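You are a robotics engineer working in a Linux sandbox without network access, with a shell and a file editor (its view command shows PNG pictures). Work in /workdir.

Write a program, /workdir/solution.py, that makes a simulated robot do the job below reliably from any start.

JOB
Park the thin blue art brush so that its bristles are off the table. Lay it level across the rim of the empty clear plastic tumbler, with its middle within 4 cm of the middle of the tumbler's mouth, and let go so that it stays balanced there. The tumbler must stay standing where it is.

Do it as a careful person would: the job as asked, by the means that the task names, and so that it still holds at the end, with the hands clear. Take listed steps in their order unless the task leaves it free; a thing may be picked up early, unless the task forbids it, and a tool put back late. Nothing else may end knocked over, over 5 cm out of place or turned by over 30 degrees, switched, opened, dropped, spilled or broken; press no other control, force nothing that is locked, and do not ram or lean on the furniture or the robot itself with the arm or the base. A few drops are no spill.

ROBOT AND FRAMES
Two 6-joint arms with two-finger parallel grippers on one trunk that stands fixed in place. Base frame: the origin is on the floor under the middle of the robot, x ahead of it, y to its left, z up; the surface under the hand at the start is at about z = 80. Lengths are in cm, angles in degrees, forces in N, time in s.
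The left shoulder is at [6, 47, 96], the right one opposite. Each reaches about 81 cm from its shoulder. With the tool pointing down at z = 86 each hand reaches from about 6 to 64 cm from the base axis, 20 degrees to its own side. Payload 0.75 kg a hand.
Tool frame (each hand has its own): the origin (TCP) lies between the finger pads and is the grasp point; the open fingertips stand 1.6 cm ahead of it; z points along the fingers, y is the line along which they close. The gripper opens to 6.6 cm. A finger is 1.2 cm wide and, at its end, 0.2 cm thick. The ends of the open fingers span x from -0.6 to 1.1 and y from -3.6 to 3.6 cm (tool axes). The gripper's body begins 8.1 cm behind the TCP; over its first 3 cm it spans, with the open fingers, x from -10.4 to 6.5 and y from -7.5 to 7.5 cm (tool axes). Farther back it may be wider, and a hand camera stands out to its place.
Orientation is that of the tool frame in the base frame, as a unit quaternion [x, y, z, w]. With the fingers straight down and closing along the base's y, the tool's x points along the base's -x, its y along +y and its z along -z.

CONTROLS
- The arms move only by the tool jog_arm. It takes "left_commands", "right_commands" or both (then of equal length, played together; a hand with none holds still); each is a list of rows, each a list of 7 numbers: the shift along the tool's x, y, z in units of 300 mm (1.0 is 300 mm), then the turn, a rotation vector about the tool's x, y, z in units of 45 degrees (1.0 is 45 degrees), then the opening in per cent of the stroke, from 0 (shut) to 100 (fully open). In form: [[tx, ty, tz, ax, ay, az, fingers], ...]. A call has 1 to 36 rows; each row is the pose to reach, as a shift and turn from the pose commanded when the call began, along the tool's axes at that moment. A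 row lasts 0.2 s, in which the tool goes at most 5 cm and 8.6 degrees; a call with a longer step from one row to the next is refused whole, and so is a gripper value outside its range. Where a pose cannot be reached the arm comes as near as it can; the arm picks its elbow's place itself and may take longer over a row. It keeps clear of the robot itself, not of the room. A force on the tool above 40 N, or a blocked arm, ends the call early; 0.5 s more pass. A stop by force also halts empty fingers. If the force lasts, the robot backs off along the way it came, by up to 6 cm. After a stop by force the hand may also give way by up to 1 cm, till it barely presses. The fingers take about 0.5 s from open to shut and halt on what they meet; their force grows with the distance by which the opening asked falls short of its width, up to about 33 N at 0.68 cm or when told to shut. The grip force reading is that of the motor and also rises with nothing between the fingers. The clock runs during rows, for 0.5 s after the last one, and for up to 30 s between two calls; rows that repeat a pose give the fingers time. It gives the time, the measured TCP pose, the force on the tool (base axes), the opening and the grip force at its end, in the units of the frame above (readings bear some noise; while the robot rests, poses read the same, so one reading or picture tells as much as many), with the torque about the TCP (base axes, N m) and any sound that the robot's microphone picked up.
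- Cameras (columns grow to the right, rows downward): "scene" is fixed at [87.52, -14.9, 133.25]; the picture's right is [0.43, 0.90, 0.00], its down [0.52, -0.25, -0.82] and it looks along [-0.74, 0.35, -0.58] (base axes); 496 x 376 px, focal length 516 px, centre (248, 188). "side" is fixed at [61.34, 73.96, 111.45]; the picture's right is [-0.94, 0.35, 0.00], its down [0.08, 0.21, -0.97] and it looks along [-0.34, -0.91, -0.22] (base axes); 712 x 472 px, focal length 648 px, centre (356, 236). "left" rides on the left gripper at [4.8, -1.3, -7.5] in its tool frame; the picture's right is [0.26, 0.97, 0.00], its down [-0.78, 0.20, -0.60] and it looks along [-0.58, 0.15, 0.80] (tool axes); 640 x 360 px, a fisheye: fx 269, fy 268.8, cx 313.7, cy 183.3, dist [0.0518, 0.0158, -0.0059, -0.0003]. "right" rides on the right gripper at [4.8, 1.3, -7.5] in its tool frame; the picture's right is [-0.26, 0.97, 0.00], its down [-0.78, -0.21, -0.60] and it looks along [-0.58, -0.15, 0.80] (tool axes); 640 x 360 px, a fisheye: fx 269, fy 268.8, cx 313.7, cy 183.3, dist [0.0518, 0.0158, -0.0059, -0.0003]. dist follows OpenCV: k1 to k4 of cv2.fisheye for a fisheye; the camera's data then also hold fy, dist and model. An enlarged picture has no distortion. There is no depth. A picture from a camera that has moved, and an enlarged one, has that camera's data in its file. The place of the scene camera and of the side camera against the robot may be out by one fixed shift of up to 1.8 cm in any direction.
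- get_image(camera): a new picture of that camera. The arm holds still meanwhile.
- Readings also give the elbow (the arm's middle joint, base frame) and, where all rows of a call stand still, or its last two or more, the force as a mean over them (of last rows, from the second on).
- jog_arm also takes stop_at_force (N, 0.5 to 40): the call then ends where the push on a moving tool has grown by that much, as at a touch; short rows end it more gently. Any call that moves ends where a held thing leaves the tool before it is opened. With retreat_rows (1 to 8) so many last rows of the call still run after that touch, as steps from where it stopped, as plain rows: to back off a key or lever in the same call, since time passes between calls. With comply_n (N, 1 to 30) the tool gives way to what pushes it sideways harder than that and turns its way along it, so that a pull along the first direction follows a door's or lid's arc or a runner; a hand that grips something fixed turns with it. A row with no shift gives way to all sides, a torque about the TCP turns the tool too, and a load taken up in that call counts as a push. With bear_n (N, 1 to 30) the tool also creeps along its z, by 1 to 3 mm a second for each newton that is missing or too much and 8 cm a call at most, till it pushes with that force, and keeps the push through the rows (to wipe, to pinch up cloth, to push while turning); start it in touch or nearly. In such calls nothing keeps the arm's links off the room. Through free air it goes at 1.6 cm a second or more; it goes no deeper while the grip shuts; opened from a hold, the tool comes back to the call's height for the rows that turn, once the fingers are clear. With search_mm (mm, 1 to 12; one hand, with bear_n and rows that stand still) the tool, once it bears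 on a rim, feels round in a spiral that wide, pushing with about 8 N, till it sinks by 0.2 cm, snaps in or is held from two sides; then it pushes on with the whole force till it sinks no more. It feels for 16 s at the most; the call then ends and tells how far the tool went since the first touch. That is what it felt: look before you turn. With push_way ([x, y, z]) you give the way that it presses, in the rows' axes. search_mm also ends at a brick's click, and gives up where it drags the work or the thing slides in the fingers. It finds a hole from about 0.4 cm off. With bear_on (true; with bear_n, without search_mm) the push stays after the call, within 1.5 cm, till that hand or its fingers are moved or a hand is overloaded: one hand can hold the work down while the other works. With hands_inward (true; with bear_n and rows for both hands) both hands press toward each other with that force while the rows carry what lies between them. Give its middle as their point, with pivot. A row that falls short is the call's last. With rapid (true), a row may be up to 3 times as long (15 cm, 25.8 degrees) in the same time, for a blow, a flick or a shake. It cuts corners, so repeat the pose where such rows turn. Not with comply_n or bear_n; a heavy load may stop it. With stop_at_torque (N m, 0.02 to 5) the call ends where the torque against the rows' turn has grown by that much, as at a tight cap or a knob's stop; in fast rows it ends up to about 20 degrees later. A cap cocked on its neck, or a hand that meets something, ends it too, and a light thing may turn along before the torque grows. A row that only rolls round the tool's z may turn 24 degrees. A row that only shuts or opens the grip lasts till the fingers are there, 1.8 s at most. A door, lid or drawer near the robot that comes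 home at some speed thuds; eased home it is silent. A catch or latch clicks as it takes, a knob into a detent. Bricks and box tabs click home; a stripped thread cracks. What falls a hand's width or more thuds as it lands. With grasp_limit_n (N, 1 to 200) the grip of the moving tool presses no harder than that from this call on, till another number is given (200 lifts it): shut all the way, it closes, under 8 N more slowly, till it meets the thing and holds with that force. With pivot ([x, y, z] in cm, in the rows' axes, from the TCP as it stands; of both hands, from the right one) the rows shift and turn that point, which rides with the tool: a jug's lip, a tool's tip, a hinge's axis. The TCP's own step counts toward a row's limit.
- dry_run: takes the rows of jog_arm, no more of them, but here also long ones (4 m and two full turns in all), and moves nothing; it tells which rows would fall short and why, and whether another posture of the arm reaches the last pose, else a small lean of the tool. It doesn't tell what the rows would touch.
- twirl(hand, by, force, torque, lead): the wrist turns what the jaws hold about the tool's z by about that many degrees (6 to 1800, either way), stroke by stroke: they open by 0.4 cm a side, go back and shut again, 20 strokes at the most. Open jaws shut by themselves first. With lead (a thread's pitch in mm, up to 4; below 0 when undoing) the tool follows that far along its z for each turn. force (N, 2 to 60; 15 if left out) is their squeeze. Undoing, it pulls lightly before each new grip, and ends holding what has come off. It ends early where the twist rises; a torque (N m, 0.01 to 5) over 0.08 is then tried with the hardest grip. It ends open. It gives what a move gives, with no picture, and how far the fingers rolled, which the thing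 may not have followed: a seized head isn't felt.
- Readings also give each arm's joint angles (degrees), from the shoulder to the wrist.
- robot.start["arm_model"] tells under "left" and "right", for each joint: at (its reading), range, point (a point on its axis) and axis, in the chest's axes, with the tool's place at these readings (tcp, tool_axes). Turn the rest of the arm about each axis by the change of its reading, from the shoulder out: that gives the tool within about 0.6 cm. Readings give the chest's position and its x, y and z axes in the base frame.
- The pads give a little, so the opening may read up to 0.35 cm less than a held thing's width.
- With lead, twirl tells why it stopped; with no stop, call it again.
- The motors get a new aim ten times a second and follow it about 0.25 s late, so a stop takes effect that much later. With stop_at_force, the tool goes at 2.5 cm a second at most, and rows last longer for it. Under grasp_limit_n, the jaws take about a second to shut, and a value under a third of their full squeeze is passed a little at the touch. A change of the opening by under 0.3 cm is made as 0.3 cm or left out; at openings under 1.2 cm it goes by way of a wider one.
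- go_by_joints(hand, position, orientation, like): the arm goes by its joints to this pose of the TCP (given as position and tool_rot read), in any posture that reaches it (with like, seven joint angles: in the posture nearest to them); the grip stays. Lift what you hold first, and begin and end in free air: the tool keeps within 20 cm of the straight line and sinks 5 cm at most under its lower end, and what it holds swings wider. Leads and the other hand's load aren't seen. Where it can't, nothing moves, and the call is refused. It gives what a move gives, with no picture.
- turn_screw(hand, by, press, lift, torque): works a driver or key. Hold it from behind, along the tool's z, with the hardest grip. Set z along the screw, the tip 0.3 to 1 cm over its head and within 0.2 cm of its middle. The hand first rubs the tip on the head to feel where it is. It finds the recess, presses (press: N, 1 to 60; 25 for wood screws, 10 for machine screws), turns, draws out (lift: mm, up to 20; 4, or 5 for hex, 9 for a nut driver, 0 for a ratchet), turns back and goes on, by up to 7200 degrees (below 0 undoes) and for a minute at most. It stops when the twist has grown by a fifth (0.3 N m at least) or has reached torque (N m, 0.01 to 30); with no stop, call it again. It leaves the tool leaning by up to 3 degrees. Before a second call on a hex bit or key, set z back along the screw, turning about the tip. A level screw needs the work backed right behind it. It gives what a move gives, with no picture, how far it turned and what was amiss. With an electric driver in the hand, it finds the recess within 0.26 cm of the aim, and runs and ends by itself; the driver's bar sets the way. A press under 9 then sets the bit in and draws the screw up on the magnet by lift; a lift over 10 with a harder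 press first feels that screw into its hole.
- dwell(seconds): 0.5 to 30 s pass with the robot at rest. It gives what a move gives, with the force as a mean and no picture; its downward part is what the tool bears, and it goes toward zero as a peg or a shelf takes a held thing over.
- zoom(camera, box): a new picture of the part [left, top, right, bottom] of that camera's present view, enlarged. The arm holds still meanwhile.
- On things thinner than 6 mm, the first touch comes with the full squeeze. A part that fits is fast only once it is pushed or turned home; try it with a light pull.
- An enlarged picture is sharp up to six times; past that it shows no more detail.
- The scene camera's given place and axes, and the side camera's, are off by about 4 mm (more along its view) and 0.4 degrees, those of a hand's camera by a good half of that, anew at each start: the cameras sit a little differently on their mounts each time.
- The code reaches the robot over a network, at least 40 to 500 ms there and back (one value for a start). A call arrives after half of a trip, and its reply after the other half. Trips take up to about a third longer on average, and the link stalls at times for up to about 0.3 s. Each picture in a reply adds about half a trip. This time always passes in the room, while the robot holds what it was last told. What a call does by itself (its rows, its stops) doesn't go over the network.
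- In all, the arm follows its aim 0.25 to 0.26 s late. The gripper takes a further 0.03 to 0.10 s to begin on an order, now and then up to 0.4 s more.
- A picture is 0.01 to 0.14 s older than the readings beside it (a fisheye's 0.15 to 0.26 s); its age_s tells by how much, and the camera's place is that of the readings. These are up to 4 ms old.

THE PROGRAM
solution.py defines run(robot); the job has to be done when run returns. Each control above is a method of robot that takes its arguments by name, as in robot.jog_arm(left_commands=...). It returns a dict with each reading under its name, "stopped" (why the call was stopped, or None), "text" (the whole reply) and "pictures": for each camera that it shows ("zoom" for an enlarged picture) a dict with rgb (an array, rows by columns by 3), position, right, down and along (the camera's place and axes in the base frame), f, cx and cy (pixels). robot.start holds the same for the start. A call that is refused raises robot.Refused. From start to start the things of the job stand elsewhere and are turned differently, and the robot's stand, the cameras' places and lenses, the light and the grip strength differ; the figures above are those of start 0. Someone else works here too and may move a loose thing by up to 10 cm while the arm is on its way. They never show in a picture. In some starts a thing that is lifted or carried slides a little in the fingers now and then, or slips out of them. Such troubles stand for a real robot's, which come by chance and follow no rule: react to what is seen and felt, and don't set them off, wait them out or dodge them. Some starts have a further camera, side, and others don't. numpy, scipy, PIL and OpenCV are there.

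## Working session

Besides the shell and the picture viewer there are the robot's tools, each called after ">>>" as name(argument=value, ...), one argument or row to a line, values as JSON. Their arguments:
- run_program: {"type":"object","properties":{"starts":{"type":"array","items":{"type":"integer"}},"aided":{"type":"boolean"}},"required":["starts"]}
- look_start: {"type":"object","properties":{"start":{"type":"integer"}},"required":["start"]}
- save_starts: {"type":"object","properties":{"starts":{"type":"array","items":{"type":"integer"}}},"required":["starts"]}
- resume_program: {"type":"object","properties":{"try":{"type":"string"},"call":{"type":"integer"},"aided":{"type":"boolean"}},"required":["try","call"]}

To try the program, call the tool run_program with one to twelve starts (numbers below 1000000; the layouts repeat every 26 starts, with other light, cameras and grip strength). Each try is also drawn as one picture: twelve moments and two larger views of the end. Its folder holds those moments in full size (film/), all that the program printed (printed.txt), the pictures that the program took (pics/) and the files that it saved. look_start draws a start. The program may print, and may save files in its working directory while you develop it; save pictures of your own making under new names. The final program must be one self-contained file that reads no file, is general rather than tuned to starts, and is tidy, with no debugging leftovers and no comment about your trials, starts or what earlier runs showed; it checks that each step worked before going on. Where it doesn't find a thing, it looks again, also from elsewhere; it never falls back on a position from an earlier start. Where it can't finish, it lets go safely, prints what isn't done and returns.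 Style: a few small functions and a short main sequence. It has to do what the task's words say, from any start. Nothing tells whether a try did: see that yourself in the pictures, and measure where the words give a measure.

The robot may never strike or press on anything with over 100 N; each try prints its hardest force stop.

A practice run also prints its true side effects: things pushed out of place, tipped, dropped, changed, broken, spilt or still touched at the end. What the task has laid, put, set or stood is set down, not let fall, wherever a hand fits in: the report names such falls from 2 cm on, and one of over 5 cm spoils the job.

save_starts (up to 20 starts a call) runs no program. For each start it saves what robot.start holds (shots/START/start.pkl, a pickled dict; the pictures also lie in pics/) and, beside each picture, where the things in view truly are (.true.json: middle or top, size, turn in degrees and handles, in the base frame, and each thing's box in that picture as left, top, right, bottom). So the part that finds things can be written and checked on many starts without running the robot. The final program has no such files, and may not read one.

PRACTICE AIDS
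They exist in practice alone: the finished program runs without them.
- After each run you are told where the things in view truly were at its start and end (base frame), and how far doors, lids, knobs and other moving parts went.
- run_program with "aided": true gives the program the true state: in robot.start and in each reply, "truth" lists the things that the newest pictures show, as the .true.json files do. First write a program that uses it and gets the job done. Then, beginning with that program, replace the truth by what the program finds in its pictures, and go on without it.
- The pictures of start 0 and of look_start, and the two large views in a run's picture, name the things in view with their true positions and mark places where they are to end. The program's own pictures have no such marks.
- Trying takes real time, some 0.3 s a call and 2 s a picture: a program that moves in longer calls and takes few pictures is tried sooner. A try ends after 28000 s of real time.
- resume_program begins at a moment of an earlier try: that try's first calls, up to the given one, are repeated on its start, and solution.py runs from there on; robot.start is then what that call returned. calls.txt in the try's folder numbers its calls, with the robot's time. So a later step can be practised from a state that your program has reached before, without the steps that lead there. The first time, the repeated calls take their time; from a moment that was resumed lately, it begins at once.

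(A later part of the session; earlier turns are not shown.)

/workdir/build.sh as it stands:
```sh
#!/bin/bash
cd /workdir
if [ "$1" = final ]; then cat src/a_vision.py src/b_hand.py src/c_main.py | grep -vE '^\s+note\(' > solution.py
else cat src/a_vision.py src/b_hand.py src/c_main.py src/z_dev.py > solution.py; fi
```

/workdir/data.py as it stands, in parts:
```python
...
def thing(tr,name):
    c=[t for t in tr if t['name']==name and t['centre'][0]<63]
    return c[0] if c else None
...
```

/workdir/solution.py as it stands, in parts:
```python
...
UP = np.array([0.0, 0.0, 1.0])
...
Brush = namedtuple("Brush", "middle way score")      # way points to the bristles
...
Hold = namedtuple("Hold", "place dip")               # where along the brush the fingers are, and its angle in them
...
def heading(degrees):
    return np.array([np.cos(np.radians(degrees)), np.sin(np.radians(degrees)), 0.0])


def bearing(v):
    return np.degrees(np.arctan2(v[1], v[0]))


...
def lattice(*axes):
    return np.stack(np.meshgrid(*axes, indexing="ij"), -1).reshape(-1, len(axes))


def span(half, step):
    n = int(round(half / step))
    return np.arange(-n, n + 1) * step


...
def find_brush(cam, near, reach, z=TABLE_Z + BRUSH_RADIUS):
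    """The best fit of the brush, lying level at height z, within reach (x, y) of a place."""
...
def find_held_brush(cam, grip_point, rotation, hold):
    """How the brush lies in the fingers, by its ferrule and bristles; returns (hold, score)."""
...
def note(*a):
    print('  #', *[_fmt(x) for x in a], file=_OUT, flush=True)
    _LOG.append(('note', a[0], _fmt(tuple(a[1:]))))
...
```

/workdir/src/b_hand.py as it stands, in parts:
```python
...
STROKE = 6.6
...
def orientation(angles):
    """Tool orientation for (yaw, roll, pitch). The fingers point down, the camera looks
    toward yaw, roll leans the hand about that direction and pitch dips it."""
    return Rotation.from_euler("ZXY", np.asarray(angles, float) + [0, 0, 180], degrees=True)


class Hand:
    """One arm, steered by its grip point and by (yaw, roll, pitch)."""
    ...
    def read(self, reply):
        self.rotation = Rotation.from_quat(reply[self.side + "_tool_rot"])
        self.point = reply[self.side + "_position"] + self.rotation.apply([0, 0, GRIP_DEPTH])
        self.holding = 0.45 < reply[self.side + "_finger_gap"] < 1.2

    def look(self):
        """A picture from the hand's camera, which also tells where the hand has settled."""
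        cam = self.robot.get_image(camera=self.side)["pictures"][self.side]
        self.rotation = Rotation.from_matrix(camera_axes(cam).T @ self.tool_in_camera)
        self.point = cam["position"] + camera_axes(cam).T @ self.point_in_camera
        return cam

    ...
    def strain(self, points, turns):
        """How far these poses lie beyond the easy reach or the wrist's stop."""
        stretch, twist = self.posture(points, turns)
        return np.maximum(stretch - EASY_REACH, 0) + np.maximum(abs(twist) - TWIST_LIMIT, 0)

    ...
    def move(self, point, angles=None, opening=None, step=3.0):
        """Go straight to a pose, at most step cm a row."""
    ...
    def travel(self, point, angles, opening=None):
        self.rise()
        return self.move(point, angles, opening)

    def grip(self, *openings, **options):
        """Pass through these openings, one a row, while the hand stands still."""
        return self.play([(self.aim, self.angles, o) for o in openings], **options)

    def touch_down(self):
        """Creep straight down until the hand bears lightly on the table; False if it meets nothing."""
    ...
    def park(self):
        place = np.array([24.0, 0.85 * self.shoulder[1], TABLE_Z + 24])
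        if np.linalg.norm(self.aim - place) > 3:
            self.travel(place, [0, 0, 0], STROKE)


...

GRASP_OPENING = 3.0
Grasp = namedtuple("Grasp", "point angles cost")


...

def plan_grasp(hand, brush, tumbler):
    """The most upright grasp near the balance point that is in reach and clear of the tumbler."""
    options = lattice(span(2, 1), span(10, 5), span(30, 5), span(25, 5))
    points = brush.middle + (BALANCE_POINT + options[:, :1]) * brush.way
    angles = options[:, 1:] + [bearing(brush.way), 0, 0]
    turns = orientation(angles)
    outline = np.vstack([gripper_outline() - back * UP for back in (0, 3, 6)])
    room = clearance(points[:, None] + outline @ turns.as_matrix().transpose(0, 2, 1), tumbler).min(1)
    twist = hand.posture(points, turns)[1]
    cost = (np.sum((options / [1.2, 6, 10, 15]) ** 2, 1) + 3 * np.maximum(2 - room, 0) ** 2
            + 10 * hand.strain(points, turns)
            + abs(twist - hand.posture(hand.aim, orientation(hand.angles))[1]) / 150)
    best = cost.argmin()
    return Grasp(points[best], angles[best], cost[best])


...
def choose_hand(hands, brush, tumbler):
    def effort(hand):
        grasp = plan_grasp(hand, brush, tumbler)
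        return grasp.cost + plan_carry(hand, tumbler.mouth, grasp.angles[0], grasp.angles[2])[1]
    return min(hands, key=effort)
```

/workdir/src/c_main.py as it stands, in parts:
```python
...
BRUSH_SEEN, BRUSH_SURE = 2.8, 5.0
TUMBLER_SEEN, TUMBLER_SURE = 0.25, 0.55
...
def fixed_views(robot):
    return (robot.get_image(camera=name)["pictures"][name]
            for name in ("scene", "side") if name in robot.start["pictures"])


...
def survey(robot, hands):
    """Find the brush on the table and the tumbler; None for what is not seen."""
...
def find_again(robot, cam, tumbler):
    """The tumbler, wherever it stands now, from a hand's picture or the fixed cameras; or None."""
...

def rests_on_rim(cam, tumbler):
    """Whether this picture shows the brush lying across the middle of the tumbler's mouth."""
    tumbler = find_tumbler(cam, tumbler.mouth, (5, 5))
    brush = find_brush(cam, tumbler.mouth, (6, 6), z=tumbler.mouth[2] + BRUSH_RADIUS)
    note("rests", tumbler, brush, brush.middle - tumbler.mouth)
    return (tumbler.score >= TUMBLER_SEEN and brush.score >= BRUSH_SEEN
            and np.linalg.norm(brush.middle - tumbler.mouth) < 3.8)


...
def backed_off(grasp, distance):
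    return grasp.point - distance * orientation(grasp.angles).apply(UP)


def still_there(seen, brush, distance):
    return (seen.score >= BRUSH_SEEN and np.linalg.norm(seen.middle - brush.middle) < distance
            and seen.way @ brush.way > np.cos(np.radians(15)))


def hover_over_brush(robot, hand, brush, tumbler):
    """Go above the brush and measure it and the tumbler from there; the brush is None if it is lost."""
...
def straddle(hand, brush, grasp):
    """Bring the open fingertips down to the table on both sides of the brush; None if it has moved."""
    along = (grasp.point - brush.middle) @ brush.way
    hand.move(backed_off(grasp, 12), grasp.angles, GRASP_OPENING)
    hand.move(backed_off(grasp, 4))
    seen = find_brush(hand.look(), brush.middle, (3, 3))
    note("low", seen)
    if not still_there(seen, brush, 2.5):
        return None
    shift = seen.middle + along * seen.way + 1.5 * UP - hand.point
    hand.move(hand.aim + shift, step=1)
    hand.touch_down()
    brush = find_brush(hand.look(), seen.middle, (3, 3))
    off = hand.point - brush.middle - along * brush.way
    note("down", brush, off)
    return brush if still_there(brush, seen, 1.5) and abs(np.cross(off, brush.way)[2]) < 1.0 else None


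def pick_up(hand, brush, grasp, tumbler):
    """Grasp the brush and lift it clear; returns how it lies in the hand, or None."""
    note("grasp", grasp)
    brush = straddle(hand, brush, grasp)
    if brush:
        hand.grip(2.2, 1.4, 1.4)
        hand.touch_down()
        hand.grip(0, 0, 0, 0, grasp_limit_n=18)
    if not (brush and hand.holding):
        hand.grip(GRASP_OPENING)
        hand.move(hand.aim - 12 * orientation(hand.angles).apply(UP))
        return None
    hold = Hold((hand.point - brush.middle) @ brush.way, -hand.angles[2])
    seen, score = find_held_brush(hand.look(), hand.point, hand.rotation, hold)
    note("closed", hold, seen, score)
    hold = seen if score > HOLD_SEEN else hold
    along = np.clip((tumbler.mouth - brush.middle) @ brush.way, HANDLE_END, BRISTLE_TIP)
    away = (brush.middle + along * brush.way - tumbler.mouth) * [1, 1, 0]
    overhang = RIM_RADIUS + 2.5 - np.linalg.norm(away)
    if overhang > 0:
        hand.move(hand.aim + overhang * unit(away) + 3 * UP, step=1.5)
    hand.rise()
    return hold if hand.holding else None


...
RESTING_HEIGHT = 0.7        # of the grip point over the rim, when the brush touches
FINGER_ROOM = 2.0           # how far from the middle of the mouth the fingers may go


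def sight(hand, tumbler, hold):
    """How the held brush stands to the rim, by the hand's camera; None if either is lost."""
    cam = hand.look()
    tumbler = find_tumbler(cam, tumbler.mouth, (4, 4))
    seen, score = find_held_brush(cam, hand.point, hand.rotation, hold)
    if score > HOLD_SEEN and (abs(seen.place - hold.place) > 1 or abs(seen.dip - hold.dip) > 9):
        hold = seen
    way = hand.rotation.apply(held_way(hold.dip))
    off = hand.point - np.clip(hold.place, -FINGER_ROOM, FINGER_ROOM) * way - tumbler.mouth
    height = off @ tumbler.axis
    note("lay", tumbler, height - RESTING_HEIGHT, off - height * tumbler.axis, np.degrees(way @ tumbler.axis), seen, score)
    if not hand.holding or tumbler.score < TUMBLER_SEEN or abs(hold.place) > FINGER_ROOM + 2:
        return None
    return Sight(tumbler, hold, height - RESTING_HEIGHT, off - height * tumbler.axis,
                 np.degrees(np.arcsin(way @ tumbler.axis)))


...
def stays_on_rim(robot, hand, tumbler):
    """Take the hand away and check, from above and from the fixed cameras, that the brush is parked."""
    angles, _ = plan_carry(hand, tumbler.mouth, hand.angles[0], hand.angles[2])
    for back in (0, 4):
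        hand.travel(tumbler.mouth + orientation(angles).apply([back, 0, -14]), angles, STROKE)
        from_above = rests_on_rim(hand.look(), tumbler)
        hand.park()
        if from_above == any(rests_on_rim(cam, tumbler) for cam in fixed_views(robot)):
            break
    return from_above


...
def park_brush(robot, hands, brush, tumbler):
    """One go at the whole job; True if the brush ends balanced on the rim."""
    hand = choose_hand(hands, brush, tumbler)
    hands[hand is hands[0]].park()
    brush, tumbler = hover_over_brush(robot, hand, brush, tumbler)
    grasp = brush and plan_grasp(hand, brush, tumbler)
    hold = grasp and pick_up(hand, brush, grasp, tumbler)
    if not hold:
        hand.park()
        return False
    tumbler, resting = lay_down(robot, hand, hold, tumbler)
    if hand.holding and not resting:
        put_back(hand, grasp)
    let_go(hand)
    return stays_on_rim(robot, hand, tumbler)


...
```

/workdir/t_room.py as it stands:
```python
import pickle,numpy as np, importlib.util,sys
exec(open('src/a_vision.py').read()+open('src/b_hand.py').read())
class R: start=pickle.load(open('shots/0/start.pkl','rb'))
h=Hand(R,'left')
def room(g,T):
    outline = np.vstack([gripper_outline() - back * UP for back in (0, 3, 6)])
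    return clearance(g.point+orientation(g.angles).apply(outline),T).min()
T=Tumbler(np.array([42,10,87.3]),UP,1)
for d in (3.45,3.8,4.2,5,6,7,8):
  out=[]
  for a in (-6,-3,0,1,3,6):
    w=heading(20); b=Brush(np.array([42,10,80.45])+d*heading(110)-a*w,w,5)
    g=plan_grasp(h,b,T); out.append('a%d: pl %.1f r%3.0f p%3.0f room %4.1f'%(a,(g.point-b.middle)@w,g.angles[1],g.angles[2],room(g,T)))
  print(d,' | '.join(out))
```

```bash
cd /workdir && kill -- -$(cat /tmp/bash_jobs.1000/ff8ea1c10fa2/pid) 2>/dev/null; cp -r src src_011 && python3 - <<'E'
import re
def sub(path, a, b):
    s=open(path).read(); assert s.count(a)==1,(path,a,s.count(a)); open(path,'w').write(s.replace(a,b))
H='src/b_hand.py'; M='src/c_main.py'
sub(H,'Grasp = namedtuple("Grasp", "point angles cost")','Grasp = namedtuple("Grasp", "point angles room cost")      # room is the gap left to the tumbler')
sub(H,'lattice(span(2, 1), span(10, 5)','lattice(span(4, 1), span(10, 5)')
sub(H,'''    cost = (np.sum((options / [1.2, 6, 10, 15]) ** 2, 1) + 3 * np.maximum(2 - room, 0) ** 2
            + 10 * hand.strain(points, turns)
''','''    cost = (np.sum((options / [1.2, 6, 10, 15]) ** 2, 1) + 10 * hand.strain(points, turns)
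            + 3 * np.maximum(2 - room, 0) ** 2 + 30 * np.maximum(0.8 - room, 0)
''')
sub(H,'return Grasp(points[best], angles[best], cost[best])','return Grasp(points[best], angles[best], room[best], cost[best])')
sub(M,'''def rests_on_rim(cam, tumbler):
    """Whether this picture shows the brush lying across the middle of the tumbler's mouth."""
''','''def rim_score(cam, tumbler):
    """How clearly this picture shows the brush lying across the middle of the tumbler's mouth."""
''')
sub(M,'''    return (tumbler.score >= TUMBLER_SEEN and brush.score >= BRUSH_SEEN
            and np.linalg.norm(brush.middle - tumbler.mouth) < 3.8)
''','''    centred = tumbler.score >= TUMBLER_SEEN and np.linalg.norm(brush.middle - tumbler.mouth) < 3.8
    return brush.score if centred else 0.0
''')
sub(M,'''        from_above = rests_on_rim(hand.look(), tumbler)
        hand.park()
        if from_above == any(rests_on_rim(cam, tumbler) for cam in fixed_views(robot)):
            break
    return from_above
''','''        from_above = rim_score(hand.look(), tumbler)
        hand.park()
        confirmed = any(rim_score(cam, tumbler) >= BRUSH_SEEN for cam in fixed_views(robot))
        if confirmed == (from_above >= BRUSH_SEEN):
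            return confirmed
    return from_above >= BRUSH_SURE
''')
sub(M,'''    hand.move(backed_off(grasp, 12), grasp.angles, GRASP_OPENING)
    hand.move(backed_off(grasp, 4))
''','''    if not (hand.move(backed_off(grasp, 12), grasp.angles, GRASP_OPENING) and hand.move(backed_off(grasp, 4))):
        return None
''')
sub(M,'''    hand.move(hand.aim + shift, step=1)
    hand.touch_down()
''','''    if not (hand.move(hand.aim + shift, step=1) and hand.touch_down()):
        return None
''')
sub(M,'FINGER_ROOM = 2.0           # how far from the middle of the mouth the fingers may go\n','FINGER_ROOM = 2.5           # how far from the middle of the mouth the fingers may go\nOFF_CENTRE = 2.7            # and how far the middle of the brush may\n')
sub(M,'abs(hold.place) > FINGER_ROOM + 2:','abs(hold.place) > FINGER_ROOM + OFF_CENTRE:')
sub(M,'''    grasp = brush and plan_grasp(hand, brush, tumbler)
    hold = grasp and pick_up(hand, brush, grasp, tumbler)
''','''    grasp = plan_grasp(hand, brush, tumbler) if brush else None
    hold = pick_up(hand, brush, grasp, tumbler) if grasp and grasp.room > 0 else None
''')
E
cat > src/x_tight.py <<'E'

# ---- experiment: lay the brush right beside the tumbler's foot, then do the job
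_job = _run
def _run(robot):
    hands = [Hand(robot, "left"), Hand(robot, "right")]
    rng = np.random.default_rng(int(abs(robot.start['left_position'][0]) * 100))
    for _ in range(4):
        brush, tumbler = survey(robot, hands)
        hand = choose_hand(hands, brush, tumbler); hands[hand is hands[0]].park()
        brush, tumbler = hover_over_brush(robot, hand, brush, tumbler)
        if not brush: continue
        g = plan_grasp(hand, Brush(brush.middle - 7 * brush.way, brush.way, 5), tumbler)
        g = g._replace(point=brush.middle - 7 * brush.way, angles=np.array([bearing(brush.way), g.angles[1], -15.0]))
        hold = pick_up(hand, brush, g, tumbler)
        if hold: break
        hand.park()
    best = None
    d, a0 = rng.choice([3.7, 4.0, 4.5, 5.5]), rng.choice([0, 0.5, 1.0])
    for yaw in range(0, 360, 10):
        for sg in (1, -1):
            mid = np.r_[tumbler.mouth[:2], 80.45] + sg * d * heading(yaw + 90) - a0 * heading(yaw)
            p = mid + hold.place * heading(yaw); an = np.array([yaw, 0, -hold.dip])
            c = 10 * hand.strain(p + 10 * UP, orientation(an))[0] + mid[0] / 10 + rng.random() + abs(np.cos(np.radians(yaw)))
            if best is None or c < best[0]: best = (c, p, an, sg * heading(yaw + 90))
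    _, p, an, out = best
    hand.travel(p + 4 * out + 13 * UP, an); hand.move(p + 4 * out + 3.0 * UP, step=1.5)
    for _ in range(3): hand.move(hand.aim + p + 1.0 * UP - hand.point, step=0.5)
    hand.touch_down(); hand.grip(1.2, 1.6, 2, 2); hand.move(hand.aim - 12 * orientation(hand.angles).apply(UP)); hand.park()
    note('placed', d, a0)
    robot.start = dict(robot.start)
    _hands[:] = hands
    for _ in range(7):
        brush, tumbler = survey(robot, hands)
        if not (brush and tumbler): print('not found'); return
        if park_brush(robot, hands, brush, tumbler): print('Done'); return
    print('Not done')
_hands = []
E
./build.sh && cat src/x_tight.py >> solution.py && python3 t_room.py | cut -c1-200 | head -3
```

```text
3.45 a-6: pl 1.5 r  0 p 15 room  1.9 | a-3: pl 2.5 r  5 p 25 room  1.7 | a0: pl 4.5 r 10 p 25 room  0.9 | a1: pl -3.5 r 10 p-25 room  0.9 | a3: pl -2.5 r  5 p-25 room  1.7 | a6: pl -0.5 r  5 p-20 room
3.8 a-6: pl 1.5 r  0 p 15 room  1.9 | a-3: pl 2.5 r  5 p 25 room  1.7 | a0: pl 4.5 r  5 p 25 room  1.0 | a1: pl -3.5 r  5 p-25 room  1.0 | a3: pl -2.5 r  5 p-25 room  1.7 | a6: pl -0.5 r  5 p-20 room 
4.2 a-6: pl 1.5 r  0 p 15 room  1.9 | a-3: pl 2.5 r  5 p 25 room  1.6 | a0: pl 4.5 r 10 p 25 room  1.2 | a1: pl -3.5 r 10 p-25 room  1.2 | a3: pl -2.5 r  5 p-25 room  1.6 | a6: pl -0.5 r  0 p-20 room 
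```

>>> run_program(
  starts=[40,41,42,43,44,45],
  aided=true,
)

```text
start 40: the program ran to its end; ended at 303 s after 118 calls; force stops 0; side effects: art brush lies in tumbler empty, not on its rim; picture: runs/012_start40/film.png
truly, at the start (base frame, cm): art brush middle [32.2, 10.2, 80.5], turned -144.0 degrees; plastic tumbler middle [38.8, -4.3, 83.6], turned 143.0 degrees; pink-tipped cup-p stirring stick middle [69.0, 22.8, 85.6], turned 132.0 degrees; paint cup middle [67.8, 24.0, 83.7], turned -90.0 degrees; orange-tipped cup-g stirring stick middle [68.4, 12.2, 85.6], turned 99.0 degrees; yellow-tipped cup-p stirring stick middle [69.4, 29.9, 85.4], turned 36.0 degrees; paint cup middle [68.1, 13.9, 83.7], turned -90.0 degrees; orange-tipped cup-l stirring stick middle [66.6, -7.9, 85.4], turned -9.0 degrees; pink-tipped cup-g stirring stick middle [65.8, -1.1, 85.4], turned -12.0 degrees; paint cup middle [70.6, 30.8, 83.7], turned -90.0 degrees; paint cup middle [67.1, 5.3, 83.7], turned -90.0 degrees; paint cup middle [68.1, -8.1, 83.7], turned -90.0 degrees; paint cup middle [69.7, 38.0, 83.7], turned -90.0 degrees; paint cup middle [68.2, -15.0, 83.7], turned -90.0 degrees; paint cup middle [67.3, -1.4, 83.7], turned -90.0 degrees; yellow-tipped cup-l stirring stick middle [69.4, -14.2, 85.4], turned -147.0 degrees
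truly, at the end (base frame, cm): art brush middle [35.2, -2.0, 80.5], turned -94.0 degrees; plastic tumbler middle [39.0, -4.4, 83.6], turned 140.0 degrees
Not done

start 41: the program crashed; ended at 215 s after 88 calls; force stops 0; side effects: art brush lies in tumbler empty, not on its rim; picture: runs/012_start41/film.png
truly, at the start (base frame, cm): art brush middle [33.5, -7.2, 80.5], turned -98.0 degrees; plastic tumbler middle [46.7, 5.2, 83.6], turned -73.0 degrees; pink-tipped cup-g stirring stick middle [65.8, -1.1, 85.4], turned -12.0 degrees; paint cup middle [67.1, 5.3, 83.7], turned -90.0 degrees; orange-tipped cup-g stirring stick middle [68.4, 12.2, 85.6], turned 99.0 degrees; paint cup middle [68.1, 13.9, 83.7], turned -90.0 degrees; paint cup middle [67.3, -1.4, 83.7], turned -90.0 degrees; pink-tipped cup-p stirring stick middle [69.0, 22.8, 85.6], turned 132.0 degrees; orange-tipped cup-l stirring stick middle [66.6, -7.9, 85.4], turned -9.0 degrees; paint cup middle [67.8, 24.0, 83.7], turned -90.0 degrees; paint cup middle [68.1, -8.1, 83.7], turned -90.0 degrees; yellow-tipped cup-p stirring stick middle [69.4, 29.9, 85.4], turned 36.0 degrees; pink-tipped cup-l stirring stick middle [68.2, -22.5, 85.6], turned -93.0 degrees; paint cup middle [70.6, 30.8, 83.7], turned -90.0 degrees
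truly, at the end (base frame, cm): art brush middle [35.9, -7.7, 80.5], turned -94.0 degrees; plastic tumbler middle [46.7, 5.2, 83.6], turned -73.0 degrees
Traceback (most recent call last):
  File "solution.py", line 716, in run
    try: _run(_Spy(robot))
         ~~~~^^^^^^^^^^^^^
  File "solution.py", line 739, in _run
    p = mid + hold.place * heading(yaw); an = np.array([yaw, 0, -hold.dip])
              ^^^^^^^^^^
AttributeError: 'NoneType' object has no attribute 'place'

start 42: the program crashed; ended at 167 s after 69 calls; force stops 0; side effects: art brush lies in tumbler empty, not on its rim; picture: runs/012_start42/film.png
truly, at the start (base frame, cm): art brush middle [36.5, 1.9, 80.5], turned 90.0 degrees; plastic tumbler middle [44.3, -6.5, 83.6], turned -11.0 degrees; pink-tipped cup-g stirring stick middle [65.8, -1.1, 85.4], turned -12.0 degrees; orange-tipped cup-g stirring stick middle [68.4, 12.2, 85.6], turned 99.0 degrees; paint cup middle [67.1, 5.3, 83.7], turned -90.0 degrees; paint cup middle [68.1, 13.9, 83.7], turned -90.0 degrees; paint cup middle [67.3, -1.4, 83.7], turned -90.0 degrees; pink-tipped cup-p stirring stick middle [69.0, 22.8, 85.6], turned 132.0 degrees; paint cup middle [67.8, 24.0, 83.7], turned -90.0 degrees; orange-tipped cup-l stirring stick middle [66.6, -7.9, 85.4], turned -9.0 degrees; pink-tipped cup-l stirring stick middle [68.2, -22.5, 85.6], turned -93.0 degrees; paint cup middle [68.2, -15.0, 83.7], turned -90.0 degrees; yellow-tipped cup-p stirring stick middle [69.4, 29.9, 85.4], turned 36.0 degrees; yellow-tipped cup-l stirring stick middle [69.4, -14.2, 85.4], turned -147.0 degrees; paint cup middle [68.1, -8.1, 83.7], turned -90.0 degrees; paint cup middle [68.1, -24.2, 83.7], turned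 -90.0 degrees
truly, at the end (base frame, cm): art brush middle [38.0, 2.1, 80.5], turned 95.0 degrees; plastic tumbler middle [45.3, -6.5, 83.6], turned -13.0 degrees
Traceback (most recent call last):
  File "solution.py", line 716, in run
    try: _run(_Spy(robot))
         ~~~~^^^^^^^^^^^^^
  File "solution.py", line 739, in _run
    p = mid + hold.place * heading(yaw); an = np.array([yaw, 0, -hold.dip])
              ^^^^^^^^^^
AttributeError: 'NoneType' object has no attribute 'place'

start 43: the program crashed; ended at 167 s after 76 calls; force stops 0; side effects: art brush lies in tumbler empty, not on its rim; picture: runs/012_start43/film.png
truly, at the start (base frame, cm): art brush middle [42.4, 5.5, 80.5], turned 174.0 degrees; plastic tumbler middle [45.6, -10.7, 83.6], turned -175.0 degrees; orange-tipped cup-l stirring stick middle [66.6, -12.9, 85.4], turned -9.0 degrees; pink-tipped cup-l stirring stick middle [68.2, -27.5, 85.6], turned -93.0 degrees; paint cup middle [68.2, -20.0, 83.7], turned -90.0 degrees; yellow-tipped cup-l stirring stick middle [69.4, -19.2, 85.4], turned -147.0 degrees; pink-tipped cup-g stirring stick middle [65.8, -6.1, 85.4], turned -12.0 degrees; paint cup middle [68.1, -29.2, 83.7], turned -90.0 degrees; paint cup middle [68.1, -13.1, 83.7], turned -90.0 degrees; orange-tipped cup-a stirring stick middle [67.5, -36.1, 85.6], turned -108.0 degrees; orange-tipped cup-g stirring stick middle [68.4, 7.2, 85.6], turned 99.0 degrees; paint cup middle [67.3, -6.4, 83.7], turned -90.0 degrees; paint cup middle [67.0, -37.7, 83.7], turned -90.0 degrees; paint cup middle [68.1, 8.9, 83.7], turned -90.0 degrees; pink-tipped cup-p stirring stick middle [69.0, 17.8, 85.6], turned 132.0 degrees; paint cup middle [67.8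, 19.0, 83.7], turned -90.0 degrees
truly, at the end (base frame, cm): art brush middle [42.4, 5.5, 80.5], turned 174.0 degrees; plastic tumbler middle [45.9, -11.4, 83.6], turned 174.0 degrees
Traceback (most recent call last):
  File "solution.py", line 716, in run
    try: _run(_Spy(robot))
         ~~~~^^^^^^^^^^^^^
  File "solution.py", line 739, in _run
    p = mid + hold.place * heading(yaw); an = np.array([yaw, 0, -hold.dip])
              ^^^^^^^^^^
AttributeError: 'NoneType' object has no attribute 'place'

start 44: the program crashed; ended at 160 s after 72 calls; force stops 0; side effects: art brush lies in tumbler empty, not on its rim; picture: runs/012_start44/film.png
truly, at the start (base frame, cm): art brush middle [37.4, -1.3, 80.5], turned 74.0 degrees; plastic tumbler middle [49.0, -3.2, 83.6], turned 81.0 degrees; pink-tipped cup-g stirring stick middle [65.8, -1.1, 85.4], turned -12.0 degrees; paint cup middle [67.1, 5.3, 83.7], turned -90.0 degrees; orange-tipped cup-g stirring stick middle [68.4, 12.2, 85.6], turned 99.0 degrees; paint cup middle [68.1, 13.9, 83.7], turned -90.0 degrees; paint cup middle [67.3, -1.4, 83.7], turned -90.0 degrees; orange-tipped cup-l stirring stick middle [66.6, -7.9, 85.4], turned -9.0 degrees; pink-tipped cup-p stirring stick middle [69.0, 22.8, 85.6], turned 132.0 degrees; paint cup middle [67.8, 24.0, 83.7], turned -90.0 degrees; paint cup middle [68.1, -8.1, 83.7], turned -90.0 degrees; pink-tipped cup-l stirring stick middle [68.2, -22.5, 85.6], turned -93.0 degrees; paint cup middle [68.2, -15.0, 83.7], turned -90.0 degrees; yellow-tipped cup-l stirring stick middle [69.4, -14.2, 85.4], turned -147.0 degrees; yellow-tipped cup-p stirring stick middle [69.4, 29.9, 85.4], turned 36.0 degrees; paint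 cup middle [68.1, -24.2, 83.7], turned -90.0 degrees
truly, at the end (base frame, cm): art brush middle [41.0, 5.7, 80.5], turned 70.0 degrees; plastic tumbler middle [49.0, -3.2, 83.6], turned 81.0 degrees
Traceback (most recent call last):
  File "solution.py", line 716, in run
    try: _run(_Spy(robot))
         ~~~~^^^^^^^^^^^^^
  File "solution.py", line 739, in _run
    p = mid + hold.place * heading(yaw); an = np.array([yaw, 0, -hold.dip])
              ^^^^^^^^^^
AttributeError: 'NoneType' object has no attribute 'place'

start 45: the program crashed; ended at 146 s after 69 calls; force stops 0; side effects: art brush lies in tumbler empty, not on its rim; picture: runs/012_start45/film.png
truly, at the start (base frame, cm): art brush middle [44.4, -12.9, 80.5], turned 19.0 degrees; plastic tumbler middle [44.3, 7.6, 83.6], turned 92.0 degrees; orange-tipped cup-g stirring stick middle [68.4, 12.3, 85.6], turned 99.0 degrees; pink-tipped cup-g stirring stick middle [65.8, -1.1, 85.4], turned -12.0 degrees; paint cup middle [67.1, 5.3, 83.7], turned -90.0 degrees; paint cup middle [68.1, 13.9, 83.7], turned -90.0 degrees; pink-tipped cup-p stirring stick middle [69.0, 22.8, 85.6], turned 132.0 degrees; paint cup middle [67.8, 24.1, 83.7], turned -90.0 degrees; paint cup middle [67.3, -1.4, 83.7], turned -90.0 degrees; orange-tipped cup-l stirring stick middle [66.6, -7.9, 85.4], turned -9.0 degrees; yellow-tipped cup-p stirring stick middle [69.4, 29.9, 85.4], turned 36.0 degrees
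truly, at the end (base frame, cm): art brush middle [46.5, -16.3, 80.5], turned 16.0 degrees; plastic tumbler middle [44.3, 7.6, 83.6], turned 92.0 degrees
Traceback (most recent call last):
  File "solution.py", line 716, in run
    try: _run(_Spy(robot))
         ~~~~^^^^^^^^^^^^^
  File "solution.py", line 739, in _run
    p = mid + hold.place * heading(yaw); an = np.array([yaw, 0, -hold.dip])
              ^^^^^^^^^^
AttributeError: 'NoneType' object has no attribute 'place'
```

```bash
cd /workdir && for s in 41 42 43 44 45; do echo == $s; grep -E -B1 "# (down|closed)|gap 0\.|gap 0 " runs/012_start$s/out.txt | grep -vE "^--|img" | cut -c1-150 | head -8; done; echo; sed -n '/placed/,$p' runs/012_start40/out.txt | cut -c1-170 | head -50
```

```text
== 41
  # down ([33.01 -6.76 80.45] [-0.18 -0.98 -0.00] 4.79) [0.55 0.12 0.21]
l t38.7 n6 [35.13, 0.58, 81.72] gap 1.43 F[2.8, -0.4, 9.8] j7 -52.1 bear  
l t40.7 n4 [35.16, 0.6, 81.73] gap 0.34 F[-6.0, 10.6, 5.2] j7 -52.3   
  # down ([33.94 -6.79 80.45] [-0.16 -0.99 -0.00] 5.08) [0.43 -0.18 0.18]
l t114.7 n6 [35.73, 0.31, 81.72] gap 1.43 F[-3.7, 7.6, 11.2] j7 -50.6 bear  
l t116.8 n4 [35.86, 0.3, 81.73] gap 0.35 F[-3.5, 8.3, 8.7] j7 -50.6   
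  # down ([34.73 -7.51 80.45] [-0.13 -0.99 -0.00] 5.21) [0.32 -0.02 0.37]
l t157.7 n6 [35.87, -0.32, 81.84] gap 1.55 F[3.6, -2.8, 10.1] j7 -45.8 bear  
== 42
  # down ([36.16 0.15 80.45] [-0.05 1.00 0.00] 4.42) [0.27 1.33 0.58]
r t34.5 n6 [36.46, -5.69, 81.91] gap 1.39 F[-2.0, -2.8, 10.7] j7 -34.9 bear  
r t36.5 n4 [36.5, -5.67, 81.86] gap 0.34 F[-2.0, -3.2, 9.7] j7 -34.7   
  # down ([36.43 -0.37 80.45] [-0.05 1.00 0.00] 4.12) [0.31 1.10 0.72]
r t74.2 n6 [36.68, -6.42, 81.98] gap 1.54 F[-5.6, -5.6, 8.8] j7 -28.9 bear  
r t76.4 n4 [36.76, -6.36, 81.83] gap 0.32 F[-1.7, -1.1, 7.1] j7 -28.8   
  # down ([36.78 -0.12 80.45] [-0.08 1.00 0.00] 4.89) [0.25 1.48 0.73]
r t116.0 n6 [37.16, -5.83, 81.98] gap 1.52 F[-6.6, -8.5, 9.0] j7 -29.4 bear  
== 43
  # down ([41.85 5.57 80.45] [-1.00 0.05 0.00] 2.34) [-5.04 -5.48 0.62]
  # down ([41.80 5.58 80.45] [-1.00 0.05 0.00] 2.21) [-5.02 -5.15 0.66]
  # down ([41.85 5.57 80.45] [-1.00 0.05 0.00] 1.95) [-4.92 -5.23 0.62]
  # down ([41.85 5.57 80.45] [-1.00 0.05 0.00] 1.91) [-5.05 -5.17 0.63]
== 44
  # down ([38.97 -0.34 80.45] [-0.33 -0.94 -0.00] 2.59) [-5.74 -13.68 0.19]
  # down ([41.14 6.24 80.45] [0.31 0.95 0.00] 7.54) [-0.06 -0.64 0.33]
r t71.5 n6 [38.46, -1.22, 81.83] gap 1.47 F[-2.1, -1.7, 10.6] j7 -18.0 bear  
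r t73.5 n4 [38.53, -1.06, 81.8] gap 0.4 F[0.6, 3.7, 8.9] j7 -17.8   
  # down ([41.12 6.51 80.45] [0.31 0.95 0.00] 7.10) [-0.22 -0.56 0.32]
r t111.3 n6 [38.3, -0.88, 81.81] gap 1.47 F[-5.8, -6.2, 11.5] j7 -17.8 bear  
r t113.3 n4 [38.29, -0.76, 81.81] gap 0.4 F[-5.0, -5.1, 9.2] j7 -17.7   
  # down ([40.84 6.67 80.45] [0.31 0.95 0.00] 7.17) [-0.51 -0.67 0.19]
== 45
  # down ([44.88 -11.50 80.45] [0.91 0.41 0.00] 9.56) [-0.50 -0.73 0.28]
r t30.2 n6 [37.88, -15.43, 81.83] gap 1.49 F[-2.3, -5.5, 10.8] j7 31.4 bear  
r t32.2 n4 [37.95, -15.24, 81.82] gap 0.42 F[-2.0, -4.6, 6.3] j7 31.7   
  # down ([45.22 -12.05 80.45] [0.91 0.41 0.00] 10.00) [-0.16 -0.59 0.29]
r t67.5 n6 [38.66, -16.11, 81.81] gap 1.55 F[-1.4, -6.1, 14.0] j7 29.7 bear  
r t69.3 n4 [38.7, -15.93, 81.83] gap 0.42 F[-1.9, -7.6, 8.3] j7 30.2   
  # down ([46.13 -12.97 80.45] [0.91 0.41 0.00] 9.07) [-0.71 -0.54 0.29]
r t103.8 n6 [39.04, -17.18, 81.82] gap 1.47 F[-3.8, -10.1, 12.8] j7 29.9 bear  

  # placed 3.70 0.50
  img scene art [35.2, -2.0, 80.5] y-94.0 z[80.0, 81.0] pla [39.0, -4.4, 83.6] y140.0 z[80.0, 87.3]
  # survey ([35.87 -1.48 80.45] [-0.08 -1.00 -0.00] 4.67) ([39.42 -3.90 86.78] [0.00 0.00 1.00] 0.92)
  img side art [35.2, -2.0, 80.5] y-94.0 z[80.0, 81.0] pla [39.0, -4.4, 83.6] y140.0 z[80.0, 87.3]
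  # survey ([35.81 -3.59 80.45] [-0.05 -1.00 -0.00] 8.22) ([39.42 -3.90 86.78] [0.00 0.00 1.00] 0.92)
r t76.4 n18 [36.48, -15.61, 95.13] gap 6.6 F[-12.3, -10.9, -0.9] j7 126.1   
  img right art [35.2, -2.0, 80.5] y-94.0 z[80.0, 81.0] pla [39.0, -4.4, 83.6] y140.0 z[80.0, 87.3]
  img scene art [35.2, -2.0, 80.5] y-94.0 z[80.0, 81.0] pla [39.0, -4.4, 83.6] y140.0 z[80.0, 87.3]
  img side art [35.2, -2.0, 80.5] y-94.0 z[80.0, 81.0] pla [39.0, -4.4, 83.6] y140.0 z[80.0, 87.3]
  # high ([34.49 -1.91 80.45] [-0.05 -1.00 -0.00] 3.02) ([39.42 -3.90 86.78] [0.00 0.00 1.00] 0.92)
  # grasp ([34.57 -0.42 80.45] [-88.00 30.00 -25.00] 0.84 19.58)
r t84.9 n14 [28.13, 2.38, 90.97] gap 3.0 F[-3.3, -19.6, 0.1] j7 166.8   
r t86.3 n3 [32.25, 1.9, 85.29] gap 3.0 F[-0.5, 3.8, 4.9] j7 167.6   
  img right art [35.2, -2.0, 80.5] y-94.0 z[80.0, 81.0] pla [39.0, -4.4, 83.6] y140.0 z[80.0, 87.3]
  # low ([35.30 -4.56 80.45] [-0.03 -1.00 -0.00] 10.63)
r t93.0 n1 [32.29, 1.82, 84.98] gap 3.0 F[-2.2, -4.3, 3.5] j7 167.6   
r t94.6 n4 [25.89, 2.29, 92.16] gap 3.0 F[2.9, 13.5, -5.4] j7 165.5   
r t95.7 n1 [25.8, 2.17, 92.69] gap 3.0 F[6.2, 32.8, -0.3] j7 165.6   
r t100.2 n18 [23.84, -39.92, 104.53] gap 6.6 F[0.3, 2.4, -10.1] j7 20.9   
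  img scene art [35.2, -2.0, 80.5] y-94.0 z[80.0, 81.0] pla [39.0, -4.4, 83.6] y140.0 z[80.0, 87.3]
  # survey ([35.87 -1.48 80.45] [-0.08 -1.00 -0.00] 4.67) ([39.42 -3.90 86.78] [0.00 0.00 1.00] 0.92)
  img side art [35.2, -2.0, 80.5] y-94.0 z[80.0, 81.0] pla [39.0, -4.4, 83.6] y140.0 z[80.0, 87.3]
  # survey ([35.81 -3.59 80.45] [-0.05 -1.00 -0.00] 8.21) ([39.42 -3.90 86.78] [0.00 0.00 1.00] 0.92)
r t113.0 n18 [36.23, -15.72, 95.08] gap 6.6 F[-10.0, -8.5, 0.1] j7 126.8   
  img right art [35.2, -2.0, 80.5] y-94.0 z[80.0, 81.0] pla [39.0, -4.4, 83.6] y140.0 z[80.0, 87.3]
  img scene art [35.2, -2.0, 80.5] y-94.0 z[80.0, 81.0] pla [39.0, -4.4, 83.6] y140.0 z[80.0, 87.3]
  img side art [35.2, -2.0, 80.5] y-94.0 z[80.0, 81.0] pla [39.0, -4.4, 83.6] y140.0 z[80.0, 87.3]
  # high ([34.49 -1.91 80.45] [-0.05 -1.00 -0.00] 2.88) ([39.42 -3.90 86.78] [0.00 0.00 1.00] 0.92)
  # grasp ([34.57 -0.42 80.45] [-88.00 30.00 -25.00] 0.84 19.58)
r t121.2 n14 [28.02, 2.36, 90.97] gap 3.0 F[-6.7, -35.9, -2.8] j7 166.6   
r t122.6 n3 [32.19, 1.9, 85.12] gap 3.0 F[0.2, 5.7, 4.9] j7 167.8   
  img right art [35.2, -2.0, 80.5] y-94.0 z[80.0, 81.0] pla [39.0, -4.4, 83.6] y140.0 z[80.0, 87.3]
  # low ([35.30 -4.44 80.45] [-0.03 -1.00 -0.00] 10.26)
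r t128.3 n1 [32.23, 1.84, 84.92] gap 3.0 F[-0.8, 0.4, 4.9] j7 167.8   
r t130.2 n5 [25.86, 1.87, 91.88] gap 3.0 F[1.7, 4.0, -6.0] j7 167.2   
r t131.2 n1 [25.8, 1.74, 92.28] gap 3.0 F[0.9, -0.5, -8.1] j7 166.9   
r t135.7 n18 [23.81, -39.92, 104.82] gap 6.6 F[0.3, 1.5, -9.6] j7 20.8   
  img scene art [35.2, -2.0, 80.5] y-94.0 z[80.0, 81.0] pla [39.0, -4.4, 83.6] y140.0 z[80.0, 87.3]
  # survey ([35.87 -1.48 80.45] [-0.08 -1.00 -0.00] 4.77) ([39.42 -3.90 86.78] [0.00 0.00 1.00] 0.92)
  img side art [35.2, -2.0, 80.5] y-94.0 z[80.0, 81.0] pla [39.0, -4.4, 83.6] y140.0 z[80.0, 87.3]
  # survey ([35.81 -3.59 80.45] [-0.05 -1.00 -0.00] 8.24) ([39.42 -3.90 86.78] [0.00 0.00 1.00] 0.92)
r t147.4 n18 [36.26, -15.67, 95.39] gap 6.6 F[-11.6, -9.4, -0.5] j7 127.0   
  img right art [35.2, -2.0, 80.5] y-94.0 z[80.0, 81.0] pla [39.0, -4.4, 83.6] y140.0 z[80.0, 87.3]
  img scene art [35.2, -2.0, 80.5] y-94.0 z[80.0, 81.0] pla [39.0, -4.4, 83.6] y140.0 z[80.0, 87.3]
  img side art [35.2, -2.0, 80.5] y-94.0 z[80.0, 81.0] pla [39.0, -4.4, 83.6] y140.0 z[80.0, 87.3]
  # high ([34.50 -1.71 80.45] [-0.05 -1.00 -0.00] 3.10) ([39.42 -3.90 86.78] [0.00 0.00 1.00] 0.92)
  # grasp ([34.63 0.78 80.45] [-88.00 25.00 -20.00] 0.92 18.75)
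r t154.6 n12 [28.83, 2.94, 92.24] gap 3.0 F[-8.3, -36.1, -4.8] j7 163.2   
r t156.0 n3 [32.38, 2.53, 85.75] gap 3.0 F[-2.3, -6.7, 3.4] j7 164.8   
  img right art [35.2, -2.0, 80.5] y-94.0 z[80.0, 81.0] pla [39.0, -4.4, 83.6] y140.0 z[80.0, 87.3]
```

```bash
cd /workdir && ls runs/012_start40/pics/*right.png | head -14 | xargs -n1 basename | tr '\n' ' '; cat tile.py
```

```text
000_right.png 041_right.png 047_right.png 058_right.png 064_right.png 074_right.png 079_right.png 088_right.png 093_right.png 097_right.png 107_right.png 115_right.png 120_right.png 124_right.png import sys, cv2, numpy as np, os
def tile(ims,cols,out,labels=None,scale=1):
    if scale!=1: ims=[cv2.resize(i,None,fx=scale,fy=scale,interpolation=cv2.INTER_AREA if scale<1 else cv2.INTER_CUBIC) for i in ims]
    H=max(i.shape[0] for i in ims); W=max(i.shape[1] for i in ims)
    M=np.zeros((-(-len(ims)//cols)*H,cols*W,3),np.uint8)
    for k,im in enumerate(ims):
        im=im.copy() if im.ndim==3 else cv2.cvtColor(im,cv2.COLOR_GRAY2BGR)
        if labels: cv2.putText(im,str(labels[k]),(4,16),0,0.5,(0,255,255),1)
        r,c=divmod(k,cols); M[r*H:r*H+im.shape[0],c*W:c*W+im.shape[1]]=im
    cv2.imwrite(out,M)
if __name__=='__main__':
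    tile([cv2.imread(f) for f in sys.argv[3:]],int(sys.argv[1]),sys.argv[2],[os.path.basename(f) for f in sys.argv[3:]])
```

```bash
cd /workdir && python3 tile.py 2 v1.png runs/012_start40/pics/041_right.png runs/012_start40/pics/047_right.png
```

```text
(no output)
```

View /workdir/v1.png

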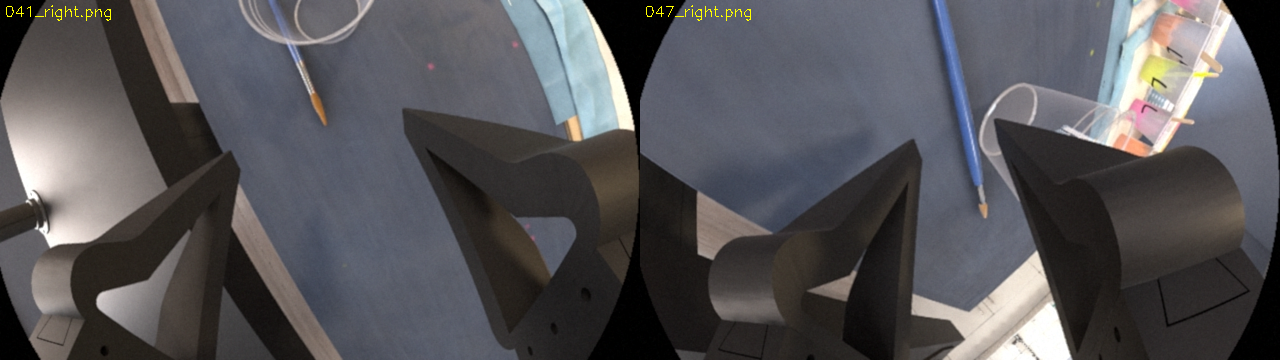

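```bash
cd /workdir && cat > t_along.py <<'E'
import glob,pickle,re,numpy as np,sys; from data import *
from scipy.spatial.transform import Rotation
num=lambda s:[float(x) for x in re.findall(r'-?\d+\.?\d*',s)]
for d in sorted(glob.glob(f'runs/{sys.argv[1]}_start*')):
    L=pickle.load(open(d+'/log.pkl','rb')); o=d[9:]; lay=[]
    for n,k,r in L:
        if n=='jog_arm':
            sd='left' if 'left_commands' in k else 'right'; R=Rotation.from_quat(r[sd+'_tool_rot']); P=r[sd+'_position']+R.apply([0,0,1.15]); gap=r[sd+'_finger_gap']
        if n=='get_image' and k['camera'] in('left','right'): B=thing(r['truth'],'art brush')
        if n=='note' and k in('high','low','down','closed','lay') and B:
            w=np.array([np.cos(np.radians(B['yaw'])),np.sin(np.radians(B['yaw'])),0]); v=num(r)
            if k in('high','low','down'): o+=f' {k[0]} {(v[:3]-np.array(B["centre"]))@w:+.1f}({v[6]:.0f})'
            tp=(P-B['centre'])@w
            if k=='closed': o+=f' | gap {gap} true {tp:+.1f} prior {v[0]:+.1f} seen {v[2]:+.1f} dip {v[1]:.0f}/{v[3]:.0f} sc {v[4]:.2f}'
            if k=='lay': lay.append(f'{v[-3]:+.1f}({v[-1]:.2f})')
    print(o,'|',*lay[:1],*lay[-1:])
E
python3 t_along.py 011; python3 t_along.py 010 2>&1 | cut -c1-80 | tail -3
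```

```text
start15 h -0.7(6) l -0.7(6) d -0.5(6) | gap 0.7 true -0.2 prior +0.3 seen -0.1 dip 5/9 sc 0.95 | -0.3(0.90) -0.2(0.94)
start16 h -0.0(8) l +0.2(7) d +0.5(7) | gap 0.73 true +0.6 prior +0.2 seen -0.1 dip 0/2 sc 0.95 | -0.1(0.96) -0.1(0.97)
start18 h +0.3(8) l +0.1(7) d -0.1(7) | gap 0.7 true +0.6 prior +0.6 seen +0.5 dip 0/0 sc 0.77 | -0.1(0.82) -0.1(0.81)
start20 h -0.2(7) l +6.5(1) h -0.7(6) l -0.2(6) d -0.1(5) | gap 0.7 true +0.3 prior +0.2 seen -1.1 dip 5/10 sc 0.85 | -1.4(0.85) -1.3(0.85)
start21 h +0.4(8) l +2.7(5) h +0.3(7) l +0.3(7) d +0.3(7) | gap 0.74 true +0.8 prior +0.5 seen +0.3 dip -0/1 sc 0.95 | +0.3(0.95) +0.2(0.96)
start23 h +1.0(8) l +1.0(6) d +2.0(5) | gap 0.7 true +0.8 prior -1.2 seen -1.3 dip 15/18 sc 0.65 | -1.4(0.66) -1.3(0.65)
start24 h -0.9(5) l -0.4(6) d -0.3(4) | gap 0.72 true -0.1 prior +0.1 seen -0.2 dip -0/1 sc 0.58 | -0.1(0.56) +0.0(0.51)
start25 h +0.6(9) l +0.1(7) d +0.9(7) | gap 0.72 true +0.6 prior -0.3 seen -0.2 dip -0/-0 sc 0.75 | -0.2(0.75) -0.2(0.66)
start26 h +0.1(6) l -1.8(7) d -6.5(1) h +0.3(7) l -0.4(6) d +0.1(7) | gap 0.72 true +0.2 prior +0.2 seen -0.2 dip -0/0 sc 0.62 | -0.3(0.66) -0.4(0.62)
start27 h -0.1(8) l +0.0(7) d +0.2(6) | gap 0.7 true +0.5 prior +0.3 seen -0.1 dip 0/1 sc 0.95 | -0.1(0.94) -0.1(0.94)
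start29 h -1.2(6) l -3.6(8) h -0.1(8) l -0.2(5) d -0.3(5) | gap 0.8 true +2.3 prior +2.7 seen +2.1 dip -5/1 sc 0.81 | +2.4(0.89) +2.1(0.94)
start30 h +1.4(8) l +1.3(7) d +1.9(5) | gap 0.77 true +1.8 prior -0.0 seen +0.5 dip 0/0 sc 0.87 | +0.9(0.94) +0.9(0.96)
    if k=='closed': o+=f' | gap {gap} true {tp:+.1f} prior {v[0]:+.1f} seen {v[2
                                                                             ~^^
IndexError: list index out of range
```

```bash
cd /workdir && python3 - <<'E'
def sub(path, a, b):
    s=open(path).read(); assert s.count(a)==1,(path,a,s.count(a)); open(path,'w').write(s.replace(a,b))
H='src/b_hand.py'; M='src/c_main.py'
sub(H,'self.holding = 0.45 <','self.holding = 0.25 <')
sub(H,'''def plan_grasp(hand, brush, tumbler):''','''def plan_view(hand, brush, back):
    """The most upright pose in reach that looks down on the brush, drawn back toward its handle."""
    options = lattice(span(10, 5), span(30, 5), span(25, 5))
    angles = options + [bearing(brush.way), 0, 0]
    turns = orientation(angles)
    points = brush.middle + turns.apply([back, 0, -HOVER])
    cost = np.sum((options / [6, 15, 10]) ** 2, 1) + 10 * hand.strain(points, turns)
    return points[cost.argmin()], angles[cost.argmin()]


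def plan_grasp(hand, brush, tumbler):''')
sub(H,'GRASP_OPENING = 3.0\n','GRASP_OPENING = 3.0\nHOVER = 15.0\n')
s=open(M).read()
a=s.index('def still_there'); b=s.index('    seen, score = find_held_brush(hand.look(), hand.point')
s=s[:a]+'''def step_onto(brush, point):
    """The shortest level step from a point onto the line of the brush."""
    aside = np.cross(UP, brush.way)
    return aside * ((brush.middle - point) @ aside)


def still_there(seen, brush, aside):
    """Whether the brush is seen where it was expected, to within this distance sideways."""
    return (seen.score >= BRUSH_SEEN and seen.way @ brush.way > np.cos(np.radians(15))
            and np.linalg.norm(step_onto(seen, brush.middle)) < aside
            and abs((seen.middle - brush.middle) @ brush.way) < 4)


def hover_over_brush(robot, hand, brush, tumbler):
    """Go above the brush and measure it and the tumbler from there; the brush is None if it is lost."""
    for back in (1.5, 0, 3):
        hand.travel(*plan_view(hand, brush, back), STROKE)
        cam = hand.look()
        expected, brush = brush, find_brush(cam, brush.middle, (12, 12))
        tumbler = find_again(robot, cam, tumbler) or tumbler
        note("high", brush, tumbler)
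        if still_there(brush, expected, 4):
            return brush, tumbler
        if brush.score < BRUSH_SEEN:
            break
    return None, tumbler


def straddle(hand, brush, grasp):
    """Bring the open fingertips down to the table on both sides of the brush; returns it as seen there, or None."""
    if not (hand.move(backed_off(grasp, HOVER), grasp.angles, GRASP_OPENING) and hand.move(backed_off(grasp, 4))):
        return None
    near = find_brush(hand.look(), brush.middle, (5, 5))
    note("low", near)
    if not still_there(near, brush, 2.5):
        return None
    target = grasp.point + step_onto(near, grasp.point) + 1.5 * UP
    if not (hand.move(hand.aim + target - hand.point, step=1) and hand.touch_down()):
        return None
    seen = find_brush(hand.look(), near.middle, (5, 5))
    note("down", seen, step_onto(seen, hand.point))
    between_fingers = np.linalg.norm(step_onto(seen, hand.point)) < 1.0
    return seen if between_fingers and still_there(seen, near, 1.5) else None


def pick_up(hand, brush, grasp, tumbler):
    """Grasp the brush and lift it clear; returns how it lies in the hand, or None."""
    note("grasp", grasp)
    between = straddle(hand, brush, grasp)
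    if between:
        hand.grip(2.2, 1.4, 1.4)
        hand.touch_down()
        hand.grip(0, 0, 0, 0, grasp_limit_n=18)
    if not (between and hand.holding):
        hand.grip(GRASP_OPENING)
        hand.move(hand.aim - 12 * orientation(hand.angles).apply(UP))
        return None
    hold = Hold((hand.point - (brush.middle + between.middle) / 2) @ brush.way, -hand.angles[2])
'''+s[b:]
open(M,'w').write(s)
X='src/x_tight.py'
sub(X,'''        g = plan_grasp(hand, Brush(brush.middle - 7 * brush.way, brush.way, 5), tumbler)
        g = g._replace(point=brush.middle - 7 * brush.way, angles=np.array([bearing(brush.way), g.angles[1], -15.0]))
''','''        g = plan_grasp(hand, Brush(brush.middle - 7.5 * brush.way, brush.way, 5), tumbler)
''')
sub(X,'    hands = [Hand(robot, "left"), Hand(robot, "right")]\n','    hands = [Hand(robot, "left"), Hand(robot, "right")]; hold = None\n')
sub(X,'    best = None\n','    best = None\n    if not hold: print("setup failed"); return\n')
sub(X,'an = np.array([yaw, 0, -hold.dip])','an = np.array([yaw, 0, -hold.dip - 6])')
sub(X,'for _ in range(7):','for _ in range(3):')
E
./build.sh && cat src/x_tight.py >> solution.py && python3 -c "import ast;ast.parse(open('solution.py').read())"
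```

```text
(no output)
```

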